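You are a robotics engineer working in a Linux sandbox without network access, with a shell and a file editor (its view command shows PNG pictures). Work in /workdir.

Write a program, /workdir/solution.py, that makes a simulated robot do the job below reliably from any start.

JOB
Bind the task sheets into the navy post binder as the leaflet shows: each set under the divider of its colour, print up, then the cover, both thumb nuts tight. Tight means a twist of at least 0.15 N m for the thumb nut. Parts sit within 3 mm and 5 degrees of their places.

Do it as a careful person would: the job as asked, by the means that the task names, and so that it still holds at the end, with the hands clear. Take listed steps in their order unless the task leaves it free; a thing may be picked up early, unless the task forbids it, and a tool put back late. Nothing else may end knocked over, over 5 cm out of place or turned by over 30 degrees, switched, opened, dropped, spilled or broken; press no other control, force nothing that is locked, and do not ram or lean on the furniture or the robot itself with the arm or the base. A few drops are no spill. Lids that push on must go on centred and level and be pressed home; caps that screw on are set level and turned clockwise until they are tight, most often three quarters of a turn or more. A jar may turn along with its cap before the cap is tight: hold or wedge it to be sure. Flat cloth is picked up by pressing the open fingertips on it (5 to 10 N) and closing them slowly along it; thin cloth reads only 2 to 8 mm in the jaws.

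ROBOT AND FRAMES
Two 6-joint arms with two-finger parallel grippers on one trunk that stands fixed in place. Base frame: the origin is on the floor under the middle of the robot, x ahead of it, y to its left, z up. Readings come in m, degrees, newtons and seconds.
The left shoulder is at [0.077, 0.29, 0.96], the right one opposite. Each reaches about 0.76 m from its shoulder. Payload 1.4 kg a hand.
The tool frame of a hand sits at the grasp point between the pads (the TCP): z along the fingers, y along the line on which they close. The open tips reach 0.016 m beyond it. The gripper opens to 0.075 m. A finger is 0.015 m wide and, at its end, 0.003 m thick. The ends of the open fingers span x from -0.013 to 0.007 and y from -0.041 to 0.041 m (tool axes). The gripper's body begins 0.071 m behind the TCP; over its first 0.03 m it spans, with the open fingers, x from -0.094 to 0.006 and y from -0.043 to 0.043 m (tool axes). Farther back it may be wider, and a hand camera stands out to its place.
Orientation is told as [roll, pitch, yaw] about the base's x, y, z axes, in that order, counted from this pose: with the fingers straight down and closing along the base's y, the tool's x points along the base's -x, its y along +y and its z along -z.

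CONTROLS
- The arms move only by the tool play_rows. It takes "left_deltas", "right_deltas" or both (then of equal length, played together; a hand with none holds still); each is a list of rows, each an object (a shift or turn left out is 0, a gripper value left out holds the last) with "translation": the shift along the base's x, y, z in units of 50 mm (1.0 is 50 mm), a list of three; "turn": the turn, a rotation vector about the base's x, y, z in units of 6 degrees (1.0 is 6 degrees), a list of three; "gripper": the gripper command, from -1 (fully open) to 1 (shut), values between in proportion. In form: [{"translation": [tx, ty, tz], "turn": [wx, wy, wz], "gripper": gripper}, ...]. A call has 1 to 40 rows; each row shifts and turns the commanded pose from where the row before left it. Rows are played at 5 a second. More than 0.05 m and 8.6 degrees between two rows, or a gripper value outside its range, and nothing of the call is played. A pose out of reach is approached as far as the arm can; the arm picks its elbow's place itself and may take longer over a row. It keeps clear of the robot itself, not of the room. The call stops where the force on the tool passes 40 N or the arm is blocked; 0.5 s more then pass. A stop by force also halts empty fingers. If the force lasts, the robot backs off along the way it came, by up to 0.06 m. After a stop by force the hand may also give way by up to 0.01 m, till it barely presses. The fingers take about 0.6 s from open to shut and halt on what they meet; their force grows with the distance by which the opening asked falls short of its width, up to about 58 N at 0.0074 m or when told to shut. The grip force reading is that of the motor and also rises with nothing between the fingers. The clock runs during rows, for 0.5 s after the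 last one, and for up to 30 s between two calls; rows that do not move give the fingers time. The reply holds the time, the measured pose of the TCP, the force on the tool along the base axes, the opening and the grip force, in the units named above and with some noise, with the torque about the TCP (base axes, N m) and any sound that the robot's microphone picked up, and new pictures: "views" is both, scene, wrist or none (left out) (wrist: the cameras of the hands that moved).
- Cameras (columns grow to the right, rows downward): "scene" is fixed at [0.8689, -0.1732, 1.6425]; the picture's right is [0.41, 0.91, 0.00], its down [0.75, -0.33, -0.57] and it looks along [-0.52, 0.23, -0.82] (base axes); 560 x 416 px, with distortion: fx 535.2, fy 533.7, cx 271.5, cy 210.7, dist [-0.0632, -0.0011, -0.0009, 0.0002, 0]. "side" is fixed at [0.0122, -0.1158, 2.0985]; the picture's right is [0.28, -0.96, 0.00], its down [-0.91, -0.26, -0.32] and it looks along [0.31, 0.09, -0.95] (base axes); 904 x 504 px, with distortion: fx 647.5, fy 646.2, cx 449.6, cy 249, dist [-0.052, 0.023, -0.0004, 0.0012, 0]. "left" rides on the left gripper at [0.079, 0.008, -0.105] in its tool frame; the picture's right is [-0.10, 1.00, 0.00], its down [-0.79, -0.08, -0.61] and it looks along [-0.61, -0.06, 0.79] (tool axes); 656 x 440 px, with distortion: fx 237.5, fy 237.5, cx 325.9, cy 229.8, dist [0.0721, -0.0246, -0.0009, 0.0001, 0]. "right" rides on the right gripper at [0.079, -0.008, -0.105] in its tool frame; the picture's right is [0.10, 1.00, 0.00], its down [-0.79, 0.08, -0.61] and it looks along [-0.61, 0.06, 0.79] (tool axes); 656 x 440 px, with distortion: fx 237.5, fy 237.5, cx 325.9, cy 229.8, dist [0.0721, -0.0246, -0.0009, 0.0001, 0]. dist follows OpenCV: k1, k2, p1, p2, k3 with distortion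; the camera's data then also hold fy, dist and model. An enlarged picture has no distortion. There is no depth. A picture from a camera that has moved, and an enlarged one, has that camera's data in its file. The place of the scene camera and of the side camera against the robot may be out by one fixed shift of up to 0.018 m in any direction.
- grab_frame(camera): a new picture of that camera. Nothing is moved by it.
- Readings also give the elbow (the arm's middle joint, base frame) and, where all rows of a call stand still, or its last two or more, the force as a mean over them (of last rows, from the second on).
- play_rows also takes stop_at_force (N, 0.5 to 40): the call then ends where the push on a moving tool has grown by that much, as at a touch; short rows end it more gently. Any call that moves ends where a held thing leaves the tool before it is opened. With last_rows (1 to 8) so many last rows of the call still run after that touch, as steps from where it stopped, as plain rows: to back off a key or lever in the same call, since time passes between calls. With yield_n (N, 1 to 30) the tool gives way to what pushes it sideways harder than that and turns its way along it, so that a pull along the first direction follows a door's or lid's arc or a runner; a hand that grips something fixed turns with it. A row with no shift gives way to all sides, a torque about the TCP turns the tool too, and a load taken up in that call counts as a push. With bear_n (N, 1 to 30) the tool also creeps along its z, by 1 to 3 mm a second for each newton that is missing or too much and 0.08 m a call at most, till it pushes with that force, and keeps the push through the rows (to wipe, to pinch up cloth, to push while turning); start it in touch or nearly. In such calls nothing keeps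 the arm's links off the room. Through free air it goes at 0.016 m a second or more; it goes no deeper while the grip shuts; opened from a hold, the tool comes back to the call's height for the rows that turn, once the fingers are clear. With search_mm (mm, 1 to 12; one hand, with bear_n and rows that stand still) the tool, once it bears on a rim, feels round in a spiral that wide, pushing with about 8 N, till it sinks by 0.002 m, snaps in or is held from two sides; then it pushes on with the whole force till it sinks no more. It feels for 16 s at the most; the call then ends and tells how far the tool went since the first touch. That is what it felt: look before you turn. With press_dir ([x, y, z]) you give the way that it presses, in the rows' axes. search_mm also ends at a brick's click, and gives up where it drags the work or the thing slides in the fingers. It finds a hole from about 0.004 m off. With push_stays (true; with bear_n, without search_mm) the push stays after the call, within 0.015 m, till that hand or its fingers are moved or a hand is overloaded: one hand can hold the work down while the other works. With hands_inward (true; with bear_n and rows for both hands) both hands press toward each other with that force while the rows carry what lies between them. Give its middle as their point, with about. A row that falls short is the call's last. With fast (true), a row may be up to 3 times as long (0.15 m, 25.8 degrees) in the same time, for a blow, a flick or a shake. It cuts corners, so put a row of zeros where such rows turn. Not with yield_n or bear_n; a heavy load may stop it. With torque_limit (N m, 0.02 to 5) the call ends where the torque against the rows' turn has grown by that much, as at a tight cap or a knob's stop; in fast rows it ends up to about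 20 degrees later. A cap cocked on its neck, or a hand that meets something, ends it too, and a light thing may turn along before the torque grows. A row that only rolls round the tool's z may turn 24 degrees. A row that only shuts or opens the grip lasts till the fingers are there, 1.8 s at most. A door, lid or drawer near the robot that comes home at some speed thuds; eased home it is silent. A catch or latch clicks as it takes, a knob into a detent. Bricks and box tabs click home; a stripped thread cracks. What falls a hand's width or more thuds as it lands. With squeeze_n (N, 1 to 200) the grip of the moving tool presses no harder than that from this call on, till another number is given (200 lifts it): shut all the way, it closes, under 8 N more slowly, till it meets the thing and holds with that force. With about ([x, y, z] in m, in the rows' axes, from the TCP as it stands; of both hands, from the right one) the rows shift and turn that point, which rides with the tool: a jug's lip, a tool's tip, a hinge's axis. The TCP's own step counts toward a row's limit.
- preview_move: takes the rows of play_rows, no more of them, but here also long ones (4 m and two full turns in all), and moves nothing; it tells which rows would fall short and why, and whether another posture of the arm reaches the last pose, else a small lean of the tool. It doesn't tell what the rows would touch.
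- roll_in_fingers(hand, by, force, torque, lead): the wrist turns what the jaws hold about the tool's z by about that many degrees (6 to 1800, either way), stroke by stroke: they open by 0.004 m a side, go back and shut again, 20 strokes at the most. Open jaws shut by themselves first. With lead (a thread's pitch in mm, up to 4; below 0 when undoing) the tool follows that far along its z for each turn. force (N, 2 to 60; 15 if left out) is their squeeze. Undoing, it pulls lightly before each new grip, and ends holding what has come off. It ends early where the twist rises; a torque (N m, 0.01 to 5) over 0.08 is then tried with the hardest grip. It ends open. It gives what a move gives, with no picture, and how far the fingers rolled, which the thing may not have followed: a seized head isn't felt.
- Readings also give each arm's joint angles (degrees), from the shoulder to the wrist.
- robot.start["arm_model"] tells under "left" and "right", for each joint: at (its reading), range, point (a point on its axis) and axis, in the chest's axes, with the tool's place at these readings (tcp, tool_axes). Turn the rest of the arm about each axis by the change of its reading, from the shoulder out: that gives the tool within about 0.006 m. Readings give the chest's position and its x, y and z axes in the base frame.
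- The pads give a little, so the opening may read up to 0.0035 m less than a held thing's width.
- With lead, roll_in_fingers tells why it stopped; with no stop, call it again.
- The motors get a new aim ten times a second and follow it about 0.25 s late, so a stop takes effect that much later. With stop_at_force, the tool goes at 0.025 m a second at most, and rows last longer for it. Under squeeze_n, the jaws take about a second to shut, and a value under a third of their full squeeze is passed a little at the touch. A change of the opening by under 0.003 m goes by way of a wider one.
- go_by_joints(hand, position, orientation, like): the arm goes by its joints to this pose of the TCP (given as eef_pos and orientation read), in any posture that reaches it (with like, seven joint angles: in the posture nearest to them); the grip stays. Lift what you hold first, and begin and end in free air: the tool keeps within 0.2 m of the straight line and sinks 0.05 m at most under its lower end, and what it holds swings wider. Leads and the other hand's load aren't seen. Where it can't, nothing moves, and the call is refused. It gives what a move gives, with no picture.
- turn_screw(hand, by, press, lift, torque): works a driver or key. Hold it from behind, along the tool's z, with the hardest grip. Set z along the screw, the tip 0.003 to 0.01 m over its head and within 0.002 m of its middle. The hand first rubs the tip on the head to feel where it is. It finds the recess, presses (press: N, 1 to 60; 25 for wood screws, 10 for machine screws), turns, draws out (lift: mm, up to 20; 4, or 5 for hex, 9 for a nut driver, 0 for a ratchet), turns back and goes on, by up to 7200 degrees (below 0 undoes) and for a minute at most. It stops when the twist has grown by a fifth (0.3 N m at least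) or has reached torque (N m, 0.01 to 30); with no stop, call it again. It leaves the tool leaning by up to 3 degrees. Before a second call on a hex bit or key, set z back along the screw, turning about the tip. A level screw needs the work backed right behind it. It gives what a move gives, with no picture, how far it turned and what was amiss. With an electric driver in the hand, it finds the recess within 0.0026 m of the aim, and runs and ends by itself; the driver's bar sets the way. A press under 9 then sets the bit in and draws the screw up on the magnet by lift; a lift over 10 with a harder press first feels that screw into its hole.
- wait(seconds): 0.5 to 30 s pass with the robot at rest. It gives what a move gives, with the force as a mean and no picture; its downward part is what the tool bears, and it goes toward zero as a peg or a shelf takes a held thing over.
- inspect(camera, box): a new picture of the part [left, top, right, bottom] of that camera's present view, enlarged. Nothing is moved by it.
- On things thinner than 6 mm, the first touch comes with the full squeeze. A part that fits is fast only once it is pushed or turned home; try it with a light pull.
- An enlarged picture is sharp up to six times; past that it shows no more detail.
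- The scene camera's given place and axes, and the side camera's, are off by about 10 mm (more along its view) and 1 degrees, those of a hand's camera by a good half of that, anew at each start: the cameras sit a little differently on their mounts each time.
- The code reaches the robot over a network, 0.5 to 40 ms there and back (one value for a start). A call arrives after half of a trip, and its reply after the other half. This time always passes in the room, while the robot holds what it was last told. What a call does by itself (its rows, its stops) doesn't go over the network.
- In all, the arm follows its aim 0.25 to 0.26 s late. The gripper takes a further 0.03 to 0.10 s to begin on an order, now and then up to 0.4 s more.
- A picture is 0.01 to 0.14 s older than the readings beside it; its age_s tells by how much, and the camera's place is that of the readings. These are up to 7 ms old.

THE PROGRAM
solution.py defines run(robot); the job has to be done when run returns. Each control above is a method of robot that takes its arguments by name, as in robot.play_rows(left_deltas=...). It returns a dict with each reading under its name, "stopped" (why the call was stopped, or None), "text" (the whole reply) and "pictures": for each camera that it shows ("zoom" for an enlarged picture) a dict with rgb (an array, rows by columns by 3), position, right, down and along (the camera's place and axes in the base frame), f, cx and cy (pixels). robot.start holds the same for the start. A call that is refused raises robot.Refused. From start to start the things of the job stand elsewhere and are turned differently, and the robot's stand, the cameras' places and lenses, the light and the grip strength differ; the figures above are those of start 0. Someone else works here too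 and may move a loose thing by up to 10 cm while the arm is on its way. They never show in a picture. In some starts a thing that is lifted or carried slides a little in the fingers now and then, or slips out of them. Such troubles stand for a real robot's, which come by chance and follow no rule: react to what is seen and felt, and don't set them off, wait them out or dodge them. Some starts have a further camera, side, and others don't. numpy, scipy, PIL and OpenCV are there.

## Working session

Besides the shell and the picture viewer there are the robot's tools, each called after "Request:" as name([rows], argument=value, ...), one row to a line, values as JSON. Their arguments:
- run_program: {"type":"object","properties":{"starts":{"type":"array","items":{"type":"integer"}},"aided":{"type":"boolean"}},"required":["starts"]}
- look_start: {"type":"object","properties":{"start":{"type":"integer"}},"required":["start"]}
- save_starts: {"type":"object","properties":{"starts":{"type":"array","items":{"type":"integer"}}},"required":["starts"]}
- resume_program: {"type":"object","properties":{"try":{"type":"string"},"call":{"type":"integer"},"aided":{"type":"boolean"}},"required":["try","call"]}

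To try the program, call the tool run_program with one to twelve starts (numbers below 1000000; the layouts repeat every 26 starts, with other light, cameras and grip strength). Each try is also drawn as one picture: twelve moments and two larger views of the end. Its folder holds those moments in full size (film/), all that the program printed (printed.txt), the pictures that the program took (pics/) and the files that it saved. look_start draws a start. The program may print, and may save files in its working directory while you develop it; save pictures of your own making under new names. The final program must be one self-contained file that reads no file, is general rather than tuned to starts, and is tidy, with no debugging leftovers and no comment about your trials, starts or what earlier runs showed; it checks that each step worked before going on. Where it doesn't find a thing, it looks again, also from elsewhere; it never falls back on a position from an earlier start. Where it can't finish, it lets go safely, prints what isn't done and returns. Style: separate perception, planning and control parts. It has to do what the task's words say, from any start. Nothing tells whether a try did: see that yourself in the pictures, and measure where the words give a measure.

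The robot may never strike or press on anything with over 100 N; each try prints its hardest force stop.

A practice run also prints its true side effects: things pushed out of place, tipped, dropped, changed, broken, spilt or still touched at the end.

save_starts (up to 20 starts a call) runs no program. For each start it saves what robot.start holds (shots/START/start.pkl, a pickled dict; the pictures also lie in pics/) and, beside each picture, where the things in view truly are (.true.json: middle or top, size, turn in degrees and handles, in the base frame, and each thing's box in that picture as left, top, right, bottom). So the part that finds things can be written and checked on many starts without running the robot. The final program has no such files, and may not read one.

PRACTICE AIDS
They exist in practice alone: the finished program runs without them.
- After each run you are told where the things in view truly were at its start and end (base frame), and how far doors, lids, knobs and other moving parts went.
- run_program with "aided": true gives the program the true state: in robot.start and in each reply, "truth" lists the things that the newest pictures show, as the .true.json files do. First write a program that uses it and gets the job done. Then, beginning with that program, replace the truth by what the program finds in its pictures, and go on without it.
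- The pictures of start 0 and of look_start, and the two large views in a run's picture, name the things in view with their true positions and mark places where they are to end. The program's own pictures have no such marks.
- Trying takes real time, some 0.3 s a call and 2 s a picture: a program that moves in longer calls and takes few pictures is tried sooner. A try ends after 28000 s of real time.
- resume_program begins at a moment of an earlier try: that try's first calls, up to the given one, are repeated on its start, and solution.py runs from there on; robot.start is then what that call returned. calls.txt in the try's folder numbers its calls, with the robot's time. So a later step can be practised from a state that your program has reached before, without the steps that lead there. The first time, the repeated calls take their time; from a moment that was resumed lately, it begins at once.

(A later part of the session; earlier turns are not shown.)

```bash
cd /workdir/dev; wc -l src/*.py; ls; cat src/40_search.py
```

```text
   217 src/00_head.py
   133 src/10_kin.py
   208 src/20_est.py
   359 src/30_vision.py
   189 src/40_search.py
   240 src/45_eyes.py
   180 src/50_plan.py
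   371 src/55_task.py
   132 src/60_ctl.py
   651 src/70_job.py
  2680 total
__pycache__
b1.py
b2.py
b3.py
bench.py
build.py
ctl0.py
dbg.py
e1.py
e2.py
e3.py
e4.py
e5.py
ed.py
hook.py
k.py
kin0.py
lib0.py
m.py
mos.py
o1.py
sfm.py
sfm2.py
sheet.py
sol.py
sp.py
src
src_v1
src_v2
src_v3
src_v4
summ.py
t.py
t10.py
t2.py
t3.py
t4.py
t5.py
t6.py
t7.py
t8.py
t9.py
t_drop.py
t_exp.py
t_lib.py
t_short.py
WOOD_TINT = np.array([0.03, -0.23])


def desk_tint(picture, camera):
    """The tint of the desk's wood as this camera shows it: the commonest one near the usual."""
    seen = move(inverse(camera), grid(np.arange(0.25, 0.6, 0.006), np.arange(-0.4, 0.6, 0.006), [DESK_Z]))
    pixels = picture.project(seen)
    tints = picture.tint(picture.colours(pixels[picture.contains(pixels) & (seen[:, 2] > 0.05)])) + picture.wood
    tint = WOOD_TINT
    for width in np.geomspace(0.14, 0.04, 12):
        weights = np.exp(-0.5 * np.square(tints - tint).sum(1) / width ** 2)
        tint = (weights @ tints + 1e-3 * tint) / (weights.sum() + 1e-3)
    return tint


class Paint:
    """Coloured points on the faces of a thing, and in rings round its outline.

    Parts are (pose, box, colour). Rings are (box, margin, colour, weight); a weight below zero
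    says that the colour is not to be there.
    """

    def __init__(self, parts, rings, hollow=(), spacing=0.03):
        self.boxes = [(pose, box) for pose, box, _ in parts] + [(np.eye(4), box) for box in hollow]
        rows = []
        for (pose, (low, high), colour), axis, side in itertools.product(parts, range(3), (0, 1)):
            counts = np.where(np.arange(3) == axis, 1, np.rint((high - low) / spacing + 0.2)).astype(int)
            points = low + (high - low) * grid(*[(np.arange(count) + 0.5) / max(count, 1) for count in counts])
            points[:, axis] = (low, high)[side][axis]
            normal = pose[:3, axis] * (2 * side - 1)
            rows += [(point + 0.5 * MM * normal, normal, colour, 1.0) for point in move(pose, points)]
        for (box, margin, colour, weight), side in itertools.product(rings, (0, 1)):
            normal = np.array([0.0, 0.0, 2 * side - 1])
            rows += [(np.r_[point, box[side][2]] + 0.5 * MM * normal, normal, colour, weight)
                     for point in outline(box, margin)]
        self.points, self.normals, colours, self.weights = map(np.array, zip(*rows))
        self.colours, self.kinds = np.unique(colours, return_inverse=True)

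    def exposure(self, eye):
        """How much of each point shows to an eye in the thing's frame."""
        facing = (unit(eye - self.points) * self.normals).sum(1)
        shown = facing > 0
        to_eye = shift(*-eye)
        shown[shown] = ~Screen([(to_eye @ pose, box) for pose, box in self.boxes]).hides(self.points[shown] - eye)
        return self.weights * facing * shown


def colour_map(picture, colour):
    """From -1 to 1 for each pixel: how surely it shows a colour."""
    blurred = cv2.GaussianBlur(picture.rgb, (0, 0), 1.2)
    away = 1.0 if colour == "wood" else picture.tint(blurred) @ unit(np.array(TINTS[colour][:2]))
    return np.sqrt(picture.likeness(blurred, TINTS[colour])) * (1 + np.tanh((away - 0.052) / 0.025)) - 1


def search_paint(picture, camera, screen, paint, poses, sigmas, rounds=8):
    """Poses, from among and around the given ones, at which a thing's colours fit a picture best: [(score, pose)]."""
    maps = np.array([colour_map(picture, colour) for colour in paint.colours])
    coarse = grid(*[np.arange(1.5, size + 2, 4) for size in picture.size])
    ranges = screen.free_range(picture.rays(coarse)).reshape(len(np.unique(coarse[:, 0])), -1)
    exposure = functools.cache(lambda *cell: paint.exposure(np.array(cell) / 25))
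    back, rng = inverse(camera), np.random.default_rng(0)

    def score(poses):
        eyes = np.einsum("nji,nj->ni", poses[:, :3, :3], camera[:3, 3] - poses[:, :3, 3])
        weights = np.array([exposure(*cell) for cell in np.rint(12 * unit(eyes)).tolist()])
        points = paint.points @ np.swapaxes(poses[:, :3, :3], 1, 2) + poses[:, None, :3, 3]
        seen = move(back, points)
        pixels = picture.project(seen)
        columns, rows = np.rint(np.clip(pixels, 0, picture.size - 1)).astype(int).transpose(2, 0, 1)
        shown = (picture.contains(pixels, 1) & (seen[..., 2] > 0.05)
                 & (np.linalg.norm(seen, axis=2) < ranges[columns // 4, rows // 4]))
        sunk = np.maximum(0, DESK_Z - 0.012 - points[:, paint.weights > 0, 2].min(1))
        found = maps[paint.kinds, rows, columns] + (paint.weights < 0)
        return (weights * shown * found).sum(1) / (np.maximum(weights, 0).sum(1) + 5) - 8 * sunk

    poses = np.array(poses)
    scores, best = np.concatenate([score(part) for part in np.array_split(poses, len(poses) // 500 + 1)]), []
    for _ in range(14):
        best.append(poses[scores.argmax()])
        scores[np.linalg.norm((poses - best[-1])[:, :3] * [0.06, 0.06, 0.06, 1], axis=(1, 2)) < 0.05] -= 1
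    best = np.array(best)
    for scale in 0.7 ** np.linspace(0, 2.5 + 0.15 * rounds, rounds):
        steps = scale * sigmas * rng.normal(size=(len(best), 30, 6)) * (np.arange(30) > 0)[:, None]
        tries = best[:, None] @ to_poses(steps)
        scores = score(tries.reshape(-1, 4, 4)).reshape(len(best), -1)
        best = tries[np.arange(len(best)), scores.argmax(1)]
    return sorted(zip(scores.max(1), best), key=lambda pair: -pair[0])


def sorter_paint(sheets):
    parts = [(sheet.in_sorter, sheet.body, sheet.colour) for sheet in sheets] + [(np.eye(4), SORTER_BASE, "grey")]
    return Paint(parts, [(SORTER_BASE, 0.012, "wood", 0.6)], [SORTER_WALLS])


def binder_paint(count):
    """The binder with so many sheets in it, about the middle of its plate."""
    back = inverse(PLATE_MIDDLE)
    parts = [(back, PLATE, "navy")] + [(back @ bound_pose(i), SHEETS[i].body, SHEETS[i].colour) for i in range(count)][-1:]
    return Paint(parts, [(move(back, PLATE), 0.012, "wood", 0.6)], spacing=0.025)


def sheet_paint(sheet):
    """A sheet about its middle."""
    box = move(inverse(sheet.middle), sheet.body)
    rings = [(box, side * margin, sheet.colour, weight) for side, weight in ((-1, 1), (1, -0.7)) for margin in (0.003, 0.01)]
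    return Paint([(np.eye(4), box, sheet.colour)], rings, spacing=0.05)


def desk_poses(xs, ys, yaws):
    return [on_desk(x, y, yaw * DEG) for x, y, yaw in grid(xs, ys, yaws)]


def poses_at_sorter():
    """In the sorter's frame, poses of the middle of a sheet that leans on it, stands in it or lies on top."""
    xs, ys, poses = np.arange(-0.09, 0.1, 0.03), np.arange(-0.2, 0.21, 0.025), []
    for x, y, slope, (yaw, half) in itertools.product(xs, ys, np.arange(30, 151, 20) * DEG, ((0, 0.105), (90, 0.074))):
        poses.append(shift(x, y, 0.004 + half * np.sin(slope)) @ turn(slope, 0, 0) @ turn(0, 0, yaw * DEG))
    poses += [shift(x, y, 0.08) @ turn(np.pi / 2, 0, 0) @ turn(0, 0, np.pi / 2) for x, y in grid(xs, np.arange(-0.13, 0.1, 0.006))]
    return poses + [shift(x, y, 0.165) @ turn(0, 0, yaw) for x, y, yaw in grid(xs, ys, np.arange(0, 180, 30) * DEG)]


def print_share(picture, sheet, pose, screen):
    """The part of a sheet's face that shows sharp marks. The pose is in the camera's frame."""
    xs, ys = np.arange(0.012, sheet.fore - 0.006, MM), np.arange(-0.098, 0.098, MM)
    seen = move(pose, grid(xs, ys, [0.0]))
    pixels = picture.project(seen)
    shown = (picture.contains(pixels) & ~screen.hides(seen)).reshape(len(xs), len(ys))
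    shown = cv2.erode(shown.astype(np.uint8), np.ones((15, 15), np.uint8)) > 0
    light = np.log(picture.colours(pixels).mean(1) + 12).reshape(shown.shape)
    marks = np.abs(cv2.GaussianBlur(light, (0, 0), 1) - cv2.GaussianBlur(light, (0, 0), 3)) > 0.1
    return (marks & shown).sum() / (shown.sum() + 1)


def from_above(picture, camera, xs, ys, height):
    """A picture laid flat on a level plane: its colours, and the plane's points in the camera's frame."""
    seen = move(inverse(camera), grid(xs, ys, [height])).reshape(len(xs), len(ys), 3)
    pixels = picture.project(seen)
    return picture.colours(pixels), seen, picture.contains(pixels) & (seen[..., 2] > 0.05)


def spot_nuts(picture, camera, screen, reach):
    """Places, the likeliest first, where a picture shows a steel disc with a hole: (score, point)."""
    cell, height = 1.25 * MM, DESK_Z + NUT_HEIGHT + 0.002
    xs, ys = (np.arange(low, high, cell) for low, high in zip(*reach))
    colours, seen, inside = from_above(picture, camera, xs, ys, height)
    colours = cv2.GaussianBlur(colours, (0, 0), 0.7)
    look = np.dstack([2.5 * picture.tint(colours), np.log(colours.mean(2) + 12)]).astype(np.float32)

    def ring(radius):
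        angles = np.arange(12) * np.pi / 6
        return [np.roll(look, tuple(np.rint(radius / cell * np.array([np.cos(a), np.sin(a)])).astype(int)), (0, 1))
                for a in angles]

    def differ(a, b):
        return np.linalg.norm(a - b, axis=-1)

    face = ring(0.0068)
    mean = np.mean(face, 0)
    uneven = np.mean([differ(sample, mean) for sample in face], 0)
    hole = differ(look, mean)
    rim = np.mean([np.tanh(differ(outer, inner) / 0.35) for outer, inner in zip(ring(0.016), face)], 0)
    steel = np.exp(-0.5 * np.square(mean[..., :2] / 2.5 - TINTS["steel"][:2]).sum(-1) / 0.15 ** 2)
    score = (inside * steel * rim * hole ** 2 / (hole ** 2 + (1.5 * uneven + 0.1) ** 2)).astype(np.float32)
    peaks = np.argwhere((score > 0.2) & (score == cv2.dilate(score, np.ones((25, 25)))))
    if len(peaks):
        peaks = peaks[~screen.hides(seen[tuple(peaks.T)])]
    spots = [(score[i, j], np.array([xs[i], ys[j], height - NUT_HEIGHT / 2])) for i, j in peaks]
    return sorted(spots, key=lambda spot: -spot[0])


def nut_postures():
    """The ways in which a nut may lie, each with the height of its middle and a handicap."""
    postures = [(np.eye(4), NUT_HEIGHT / 2, 0.0), (turn(np.pi, 0, 0), NUT_HEIGHT / 2, 0.04)]
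    for tilt, count, height in ((17, 4, 0.009), (39, 8, 0.010)):
        postures += [(turn(0, 0, 2 * np.pi * i / count) @ turn(0, tilt * DEG, 0), height, 0.04) for i in range(count)]
    return postures


def desk_span(picture, camera, screen, middle):
    """x of the near and of the far end of the bare desk on either side of a given x; None where it is not seen."""
    xs, ys = np.arange(0.1, 0.8, 0.005), np.arange(-0.04, 0.54, 0.005)
    colours, seen, known = from_above(picture, camera, xs, ys, DESK_Z)
    known &= ~screen.hides(seen.reshape(-1, 3)).reshape(known.shape)
    other = (known & (picture.likeness(colours, TINTS["wood"]) < 0.3)).astype(np.float32)
    near = xs[(xs < middle - 0.04) & (other.sum(1) > 0.5 * known.sum(1) + 5)]
    far = xs[(xs > middle + 0.04) & (cv2.blur(other, (17, 9)) > 0.55).any(1)]
    return near.max() if len(near) else None, far.min() if len(far) else None
```

```bash
cd /workdir/dev; cat src/00_head.py src/45_eyes.py
```

```text
"""Binds the task sheets into the navy post binder.

The left hand turns the binder by one of its posts so that it faces the right arm, then holds
its camera over the posts. The right hand takes each sheet from the sorter, brings its holes
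over the posts under that camera and lowers it. The left hand screws on the thumb nuts.

Parts: the work, geometry, kinematics, estimation, perception, planning, control, the job.
Lengths are in metres, angles in radians, poses are 4 x 4 matrices.
"""
import functools
import itertools
from contextlib import suppress
from dataclasses import dataclass

import cv2
import numpy as np
from scipy.ndimage import gaussian_filter1d
from scipy.spatial.transform import Rotation

MM = 1e-3
DEG = np.pi / 180
HANDS = ("left", "right")
OTHER = {"left": "right", "right": "left"}


class Trouble(Exception):
    """A step did not work."""


class Slipped(Trouble):
    """What a hand carried has left its fingers."""


# =============================================================================================
# The work
#
# A sheet's frame lies midway between its holes, in its middle plane: x to the fore edge, y to
# the top of the page, z out of the print. The binder's frame has the same axes and lies on the
# desk between the posts. The sorter's frame lies on the desk under its middle, x along the slots.
# =============================================================================================

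DESK_Z = 0.75
PLATE = (np.array([-0.018, -0.110, 0.0]), np.array([0.152, 0.110, 0.0033]))
POSTS = np.array([[0.0, -0.04, 0.0], [0.0, 0.04, 0.0]])
POST_RADIUS, POST_TOP = 0.0025, 0.0344
POST_BOX = np.array([[-POST_RADIUS, -POST_RADIUS, 0], [POST_RADIUS, POST_RADIUS, POST_TOP]])
THREAD_FOOT, TIP_RADIUS = 0.0254, 0.0015     # the bright end of a post, and its flat top
HOLE_RADIUS = 0.00325
NUT_RADIUS, NUT_HEIGHT = 0.0125, 0.014
NUT_FACE, NUT_HUB, NUT_BORE = 0.0121, 0.0075, 0.00284   # radii
NUT_WHEEL = 0.010                            # the height of the knurled wheel, which stands on the hub
NUT_BOX = (-np.array([NUT_RADIUS, NUT_RADIUS, NUT_HEIGHT / 2]), np.array([NUT_RADIUS, NUT_RADIUS, NUT_HEIGHT / 2]))
SORTER_BASE = (np.array([-0.105, -0.135, 0.0]), np.array([0.105, 0.135, 0.006]))
SORTER_WALLS = (np.array([-0.062, -0.122, 0.0]), np.array([0.062, 0.078, 0.052]))
BEAM = (np.array([-0.2, -0.43, 0.82]), np.array([0.16, 0.43, 0.89]))     # carries the arms
TRUNK = (np.array([-0.2, -0.436, 0.0]), BEAM[1] + 0.006)                 # the arms keep out of this
LEAFLET_LEAN, LEAFLET_TOP, CLUTTER_TOP = 20 * DEG, 1.02, 0.86            # what stands at the desk's rear


@dataclass(frozen=True)
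class Sheet:
    name: str
    colour: str
    slot: float             # across the sorter
    thickness: float
    spine: float = -0.012   # x of the two long edges
    fore: float = 0.136
    half_length: float = 0.105
    tab: tuple = ()         # y from, y to

    @property
    def body(self):
        half = self.thickness / 2
        return (np.array([self.spine, -self.half_length, -half]),
                np.array([self.fore, self.half_length, half]))

    @property
    def middle(self):
        return shift((self.spine + self.fore) / 2, 0, 0)

    @property
    def boxes(self):
        if not self.tab:
            return [self.body]
        half = self.thickness / 2
        return [self.body, (np.array([self.fore, self.tab[0], -half]),
                            np.array([self.fore + 0.014, self.tab[1], half]))]

    @property
    def in_sorter(self):
        """Its pose in the sorter: spine down, print to the left."""
        axes = np.array([[0.0, 1.0, 0.0], [0.0, 0.0, 1.0], [1.0, 0.0, 0.0]])
        return frame(axes, [0.0, self.slot, SORTER_BASE[1][2] - self.spine])


# In the order of the leaflet, from the bottom up.
SHEETS = (
    Sheet("yellow task sheet set", "pale yellow", -0.0230, 0.0045),
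    Sheet("yellow divider", "yellow", -0.1150, 0.002, tab=(-0.10, -0.04)),
    Sheet("pink task sheet set", "pale pink", -0.0850, 0.0045),
    Sheet("pink divider", "pink", 0.0710, 0.002, tab=(-0.03, 0.03)),
    Sheet("blue task sheet set", "pale blue", 0.0390, 0.0045),
    Sheet("blue divider", "blue", -0.0530, 0.002, tab=(0.04, 0.10)),
    Sheet("navy binder cover", "navy", 0.0080, 0.003, spine=-0.018, fore=0.152, half_length=0.110),
)


SHEET_NAMED = {sheet.name: sheet for sheet in SHEETS}


def stack_top(count):
    """Height over the desk of the binder with so many sheets in it."""
    return PLATE[1][2] + sum(sheet.thickness for sheet in SHEETS[:count])


def bound_pose(index):
    """Pose of a bound sheet in the binder's frame."""
    return shift(0, 0, stack_top(index) + SHEETS[index].thickness / 2)


# =============================================================================================
# Geometry
# =============================================================================================

def frame(axes=None, origin=(0.0, 0.0, 0.0)):
    pose = np.eye(4)
    if axes is not None:
        pose[:3, :3] = axes
    pose[:3, 3] = origin
    return pose


def shift(x, y, z):
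    return frame(None, (x, y, z))


def turn(x, y, z):
    """The turn given by a rotation vector."""
    return frame(cv2.Rodrigues(np.array([x, y, z], float))[0])


def on_desk(x, y, yaw):
    return shift(x, y, DESK_Z) @ turn(0, 0, yaw)


def inverse(pose):
    return frame(pose[:3, :3].T, -pose[:3, :3].T @ pose[:3, 3])


def to_pose(step):
    """A shift and a rotation vector, six numbers, as a pose."""
    return shift(*step[:3]) @ turn(*step[3:])


def to_poses(steps):
    poses = np.tile(np.eye(4), steps.shape[:-1] + (1, 1))
    poses[..., :3, :3] = Rotation.from_rotvec(steps[..., 3:].reshape(-1, 3)).as_matrix().reshape(poses[..., :3, :3].shape)
    poses[..., :3, 3] = steps[..., :3]
    return poses


def to_step(pose):
    return np.r_[pose[:3, 3], Rotation.from_matrix(pose[:3, :3]).as_rotvec()]


def move(pose, points):
    return np.asarray(points) @ pose[:3, :3].T + pose[:3, 3]


def yaw_of(pose):
    return np.arctan2(pose[1, 0], pose[0, 0])


def wrap(angle):
    return (angle + np.pi) % (2 * np.pi) - np.pi


def unit(vectors):
    return vectors / np.maximum(np.linalg.norm(vectors, axis=-1, keepdims=True), 1e-12)


def corners(box):
    return np.array(list(itertools.product(*zip(*box))))


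def box_distance(points, pose, box):
    """Distance of points from a box, below zero inside it."""
    local = move(inverse(pose), points)
    beyond = np.maximum(box[0] - local, local - box[1])
    return np.linalg.norm(np.maximum(beyond, 0), axis=-1) + np.minimum(beyond.max(-1), 0)


def between(start, end, share):
    """A pose on the straight way from one to another."""
    twist = Rotation.from_matrix(end[:3, :3] @ start[:3, :3].T).as_rotvec()
    return frame(turn(*share * twist)[:3, :3] @ start[:3, :3], start[:3, 3] + share * (end[:3, 3] - start[:3, 3]))


def grid(*axes):
    return np.stack(np.meshgrid(*axes, indexing="ij"), -1).reshape(-1, len(axes))


def outline(box, margin=0.0, counts=(8, 10)):
    """Points (x, y) round a box as seen from above."""
    low, high = box[0][:2] - margin, box[1][:2] + margin
    shares = grid(*(np.linspace(0, 1, count) for count in counts))
    return low + (high - low) * shares[np.abs(shares - 0.5).max(1) == 0.5]


PLATE_MIDDLE = shift(*(PLATE[0] + PLATE[1]) / 2 * [1, 1, 0])


def spread(shift_sigma, turn_sigma):
    """Six standard deviations of a pose, each triple given whole or as one number."""
    return np.r_[np.broadcast_to(shift_sigma, 3), np.broadcast_to(turn_sigma, 3)]


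class Eyes:
    """Takes pictures and brings what they show into the belief."""

    def __init__(self, robot, scene):
        self.robot, self.scene, self.belief = robot, scene, scene.belief
        self.fixed = [camera for camera in robot.start["pictures"] if camera not in HANDS]
        self.wood = {camera: desk_tint(Picture(data), self.place_of(camera))
                     for camera, data in robot.start["pictures"].items()}

    def place_of(self, camera):
        return self.scene.pose(f"{camera} camera")

    def look(self, camera, *details):
        """A picture, followed by an enlargement for each set of points in the base frame that is in view."""
        reply = self.robot.grab_frame(camera=camera)
        if "left_eef_pos" in reply:
            self.belief.take_readings(reply)
        wide = Picture(reply["pictures"][camera], self.wood[camera])
        return [wide] + [zoom for points in details for zoom in self.enlarge(camera, wide, points)]

    def enlarge(self, camera, wide, points):
        """A list with an enlargement round some points, empty if they are out of view."""
        seen = move(inverse(self.place_of(camera)), points)
        pixels = wide.project(seen)
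        middle, half = (pixels.max(0) + pixels.min(0)) / 2, (pixels.max(0) - pixels.min(0)) / 2
        if seen[:, 2].min() < 0.02 or not wide.contains(middle, 0):
            return []
        half = wide.size / 2 * np.clip((2 * half / wide.size).max(), 1 / 6, 0.8)
        middle = np.clip(middle, half, wide.size - half)
        box = np.rint(np.r_[middle - half, middle + half]).astype(int).tolist()
        return [Picture(self.robot.inspect(camera=camera, box=box)["pictures"]["zoom"], self.wood[camera])]

    def round_posts(self, back=0.0):
        """The region to enlarge for the posts' tips and the holes of a sheet that is held so far back."""
        return move(self.scene.pose("binder"), grid([-0.022, 0.02 + back], [-0.052, 0.052], [0.02, 0.045 + back / 2]))

    def round_nut(self, name):
        return self.scene.pose(name)[:3, 3] + grid(*[[-0.022, 0.022]] * 3)

    def screen(self, camera, without=(), margin=0.0):
        scene, back = self.scene, inverse(self.place_of(camera))
        solids = scene.solids(without=("desk", "room", *without)) + [(np.eye(4), BEAM)]
        solids += [(scene.pose(name), box) for name in scene.held.values()
                   if name and name not in without for box in scene.boxes(name)]
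        centres, radii = map(np.concatenate, zip(*(scene.balls(h, camera=h != camera, load=False) for h in HANDS)))
        return Screen([(back @ pose, (low - margin, high + margin)) for pose, (low, high) in solids],
                      move(back, centres), radii + 2 * MM)

    # ----- things where they are expected -----

    def fit(self, camera, name, shape, pictures, without=()):
        guess, doubt = self.scene.pose(name, f"{camera} camera"), 2 * self.belief.doubt(name, f"{camera} camera")
        screen = Screen([]) if name == camera else self.screen(camera, (name, *without))
        fit = fit_shape(pictures[:1], shape, guess, doubt, screen)
        if len(pictures) > 1:
            if fit.share > 0.6 and fit.count > 80:
                guess, doubt = fit.pose, np.linalg.inv(np.linalg.inv(doubt) + fit.information / 16)
            fit = fit_shape(pictures, shape, guess, doubt, screen)
        return fit

    def measure(self, camera, name, shape, pictures, without=(), share=0.6, count=40):
        """Fit a thing where it is expected, and tell if it is there."""
        fit = self.fit(camera, name, shape, pictures, without)
        seen = fit.share >= share and fit.count >= count
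        if seen:
            self.belief.observe(name, f"{camera} camera", fit.pose, fit.information)
        return seen

    def fingers(self, hand):
        """Learn from the open fingers how the camera sits on its hand."""
        tips = move(self.scene.pose(hand), grid([-0.025, 0.015], [-0.055, 0.055], [-0.015, 0.025]))
        return self.measure(hand, hand, finger_shape(self.belief.opening[hand]), self.look(hand, tips), share=0.75)

    def sorter(self, hand, pictures):
        sheets = self.scene.filed
        return self.measure(hand, "sorter", sorter_shape(sheets), pictures, [s.name for s in sheets], 0.55, 100)

    def sheet(self, hand, sheet, pictures, share=0.75):
        return self.measure(hand, sheet.name, sheet_shape(sheet), pictures, share=share, count=80)

    def carried_sheet(self, hand, sheet, pictures, slide):
        """Measure the sheet in the other hand, which may have slid by about so much, or by far more."""
        scene, holder = self.scene, OTHER[hand]
        self.belief.loosen(sheet.name, spread((slide, slide, 0.7 * MM), (0.5 * DEG, 0.5 * DEG, slide / 0.08)))
        if self.sheet(hand, sheet, pictures):
            return True
        pose = scene.pose(sheet.name)
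        pad = shift(*move(scene.pose(holder, sheet.name), [0, 0, TIP_Z / 2]))
        slides = grid(*[np.arange(-0.048, 0.05, 0.012)] * 2, np.arange(-40, 41, 8) * DEG)
        middles = [pose @ pad @ shift(x, y, 0) @ turn(0, 0, yaw) @ inverse(pad) @ sheet.middle for x, y, yaw in slides]
        _, middle = search_paint(pictures[0], self.place_of(hand), self.screen(hand, [sheet.name]), sheet_paint(sheet),
                                 middles, spread((5 * MM, 5 * MM, 2 * MM), (0.5 * DEG, 0.5 * DEG, 3 * DEG)))[0]
        self.belief.place(sheet.name, inverse(scene.pose(holder)) @ middle @ inverse(sheet.middle),
                          spread(5 * MM, 2.5 * DEG), holder)
        if self.sheet(hand, sheet, pictures):
            return True
        self.belief.place(sheet.name, inverse(scene.pose(holder)) @ pose, spread(5 * MM, 2.5 * DEG), holder)
        return False

    def top_sheet(self, hand, pictures):
        index = self.scene.bound - 1
        return self.measure(hand, SHEETS[index].name, bound_shape(index), pictures, ["binder"], count=70)

    def binder(self, hand, pictures, posts=True):
        """Measure the binder; once the cover hides its plate, by way of the cover."""
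        count = self.scene.bound
        if count < len(SHEETS):
            return self.measure(hand, "binder", binder_shape(count, posts=posts), pictures, count=80)
        self.belief.loosen(SHEETS[-1].name, spread((0.2 * MM, 0.2 * MM, 0), (0, 0, 0.1 * DEG)))
        return self.top_sheet(hand, pictures)

    def posts(self, hand, pictures):
        return self.measure(hand, "binder", binder_shape(self.scene.bound, plate=False), pictures, count=25)

    def nut(self, hand, name, pictures=None):
        pictures = pictures or self.look(hand, self.round_nut(name))
        return self.measure(hand, name, nut_shape, pictures, share=0.68, count=50)

    # ----- things anywhere on the desk -----

    def spot(self, camera, name, picture):
        """The sorter, the binder or a fallen sheet by its colours: scores and poses of its middle, the best first."""
        scene, sigmas, rounds = self.scene, spread((0.015, 0.012, 0), (0, 0, 8 * DEG)), 6
        if name == "sorter":
            paint, without = sorter_paint(scene.filed), [sheet.name for sheet in scene.filed]
            poses = desk_poses(np.arange(0.28, 0.62, 0.03), np.arange(-0.4, 0.3, 0.02), np.arange(-24, 25, 12))
        elif name == "binder":
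            paint, without = binder_paint(scene.bound), list(scene.screwed.values())
            poses = desk_poses(np.arange(0.24, 0.64, 0.04), np.arange(-0.3, 0.7, 0.04), np.arange(0, 360, 20))
        else:
            paint, without = sheet_paint(SHEET_NAMED[name]), ["binder", "sorter"]
            poses = desk_poses(np.arange(scene.front + 0.03, scene.back - 0.04, 0.03), np.arange(-0.5, 0.7, 0.03),
                               np.arange(0, 180, 20)) + [scene.pose("sorter") @ pose for pose in poses_at_sorter()]
            sigmas, rounds = spread(0.014, (9 * DEG, 9 * DEG, 8 * DEG)), 24
        return search_paint(picture, self.place_of(camera), self.screen(camera, (name, *without)), paint,
                            poses, sigmas, rounds)

    def hint(self, name):
        """Where the fixed cameras see the middle of the sorter, the binder or a fallen sheet, or None."""
        score, pose = max((self.spot(camera, name, self.look(camera)[0])[0] for camera in self.fixed),
                          key=lambda pair: pair[0])
        return pose[:3, 3] if score > 0.25 else None

    def settle_on(self, hand, name, pose):
        """Start a thing afresh at a pose that a hand's camera has just seen roughly."""
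        seen = inverse(self.place_of(hand)) @ pose
        self.belief.place(name, pose, lying(0.05, 15 * DEG))
        self.belief.observe(name, f"{hand} camera", seen, np.diag(spread(0.012, 5 * DEG) ** -2.0))

    def find_sorter(self, hand):
        pictures = self.look(hand)
        score, pose = self.spot(hand, "sorter", pictures[0])[0]
        if score < 0.3:
            return False
        self.settle_on(hand, "sorter", pose)
        for sheet in self.scene.filed:
            if not self.scene.knows(sheet.name):
                self.belief.place(sheet.name, sheet.in_sorter, IN_SLOT, "sorter")
        return self.sorter(hand, pictures)

    def find_binder(self, hand):
        """Find the plate, then see at which of its two long edges the posts stand."""
        pictures, scene = self.look(hand), self.scene
        score, pose = self.spot(hand, "binder", pictures[0])[0]
        if score < 0.3:
            return False
        ways = []
        for side in (0, np.pi):
            self.settle_on(hand, "binder", pose @ turn(0, 0, side) @ inverse(PLATE_MIDDLE))
            if self.binder(hand, pictures, posts=False):
                zooms = self.enlarge(hand, pictures[0], self.round_posts())
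                fits = [self.fit(hand, "binder", binder_shape(scene.bound, plate=False), zooms or pictures)]
                fits += [self.fit(hand, name, nut_shape, zooms or pictures) for name in scene.screwed.values()]
                ways.append((max(fit.strength * (fit.count > 20) for fit in fits), scene.pose("binder"), zooms))
        ways.sort(key=lambda way: -way[0])
        if not ways or ways[0][0] < max([0.5] + [way[0] + 0.2 for way in ways[1:]]):
            return False
        self.settle_on(hand, "binder", ways[0][1])
        return self.binder(hand, pictures + ways[0][2])

    def find_fallen(self, hand, sheet):
        """Find a fallen sheet, then see at which edge its holes are and whether its print shows."""
        pictures, camera = self.look(hand), self.place_of(hand)
        score, middle = self.spot(hand, sheet.name, pictures[0])[0]
        if score < 0.25:
            return False
        screen = self.screen(hand, [sheet.name, "binder", "sorter"])
        if print_share(pictures[0], sheet, inverse(camera) @ middle @ inverse(sheet.middle), screen) < 0.004:
            middle = middle @ turn(np.pi, 0, 0)
        fits = [fit_shape(pictures, sheet_shape(sheet), inverse(camera) @ middle @ turn(0, 0, side) @ inverse(sheet.middle),
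                          np.diag(spread(6 * MM, 3 * DEG) ** 2), screen) for side in (0, np.pi)]
        worse, fit = sorted(fits, key=lambda fit: fit.strength)
        if fit.share < 0.75 or fit.count < 200 or fit.strength < worse.strength + 0.05:
            return False
        self.belief.place(sheet.name, camera @ fit.pose, spread(0.03, 10 * DEG))
        self.belief.observe(sheet.name, f"{hand} camera", fit.pose, fit.information)
        self.scene.fallen = [sheet]
        return True

    def nut_spots(self, camera, picture):
        """Where a picture shows what may be a nut that is not known yet."""
        scene = self.scene
        spots = spot_nuts(picture, self.place_of(camera), self.screen(camera, ["binder"], -2 * MM),
                          ((scene.front - 0.03, -0.55), (scene.back + 0.015, 0.7)))
        known = [scene.pose(name)[:3, 3] for name in scene.nuts]
        apart = 0.02 if camera in HANDS else 0.045
        return [(score, point) for score, point in spots
                if score > 0.52 and all(np.linalg.norm((point - other)[:2]) > apart for other in known)]

    def find_nuts(self, hand, wide, tries=3, near=None):
        """Take up to so many close looks at what may be nuts. Notes those that are, and yields their names."""
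        spots = self.nut_spots(hand, wide)
        if near is not None:
            spots.sort(key=lambda spot: 4 * min(0.06, np.linalg.norm((spot[1] - near)[:2])) - spot[0])
        for _, point in spots[:tries]:
            camera = self.place_of(hand)
            eye, bore = camera[:3, 3], point + [0, 0, NUT_HEIGHT / 2]
            pictures = self.enlarge(hand, wide, point + grid(*[[-0.022, 0.022]] * 3)) or [wide]
            screen, fits = self.screen(hand, ["binder", "sorter"]), []
            for posture, height, handicap in nut_postures():
                axis = posture[:3, 2] * np.sign(posture[2, 2]) * NUT_HEIGHT / 2
                level = self.scene.support(point) + height + axis[2]
                pose = shift(*eye + (bore - eye) * (level - eye[2]) / (bore[2] - eye[2]) - axis) @ posture
                fit = fit_shape(pictures, nut_shape, inverse(camera) @ pose,
                                np.diag(spread(3 * MM, (6 * DEG, 6 * DEG, 0)) ** 2), screen)
                fits.append((fit.share - handicap if fit.count > 60 else 0, fit))
            share, fit = max(fits, key=lambda pair: pair[0])
            if share > 0.7:
                names = (f"thumb nut {i}" for i in itertools.count(1))
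                name = next(name for name in names if name not in self.scene.nuts)
                self.belief.place(name, camera @ fit.pose, spread(0.015, (10 * DEG, 10 * DEG, 0)))
                self.belief.observe(name, f"{hand} camera", fit.pose, fit.information)
                self.scene.nuts.append(name)
                yield name

    def desk(self, hand, picture):
        middle = self.scene.pose("sorter")[0, 3]
        return desk_span(picture, self.place_of(hand), self.screen(hand, margin=0.012), middle)
```

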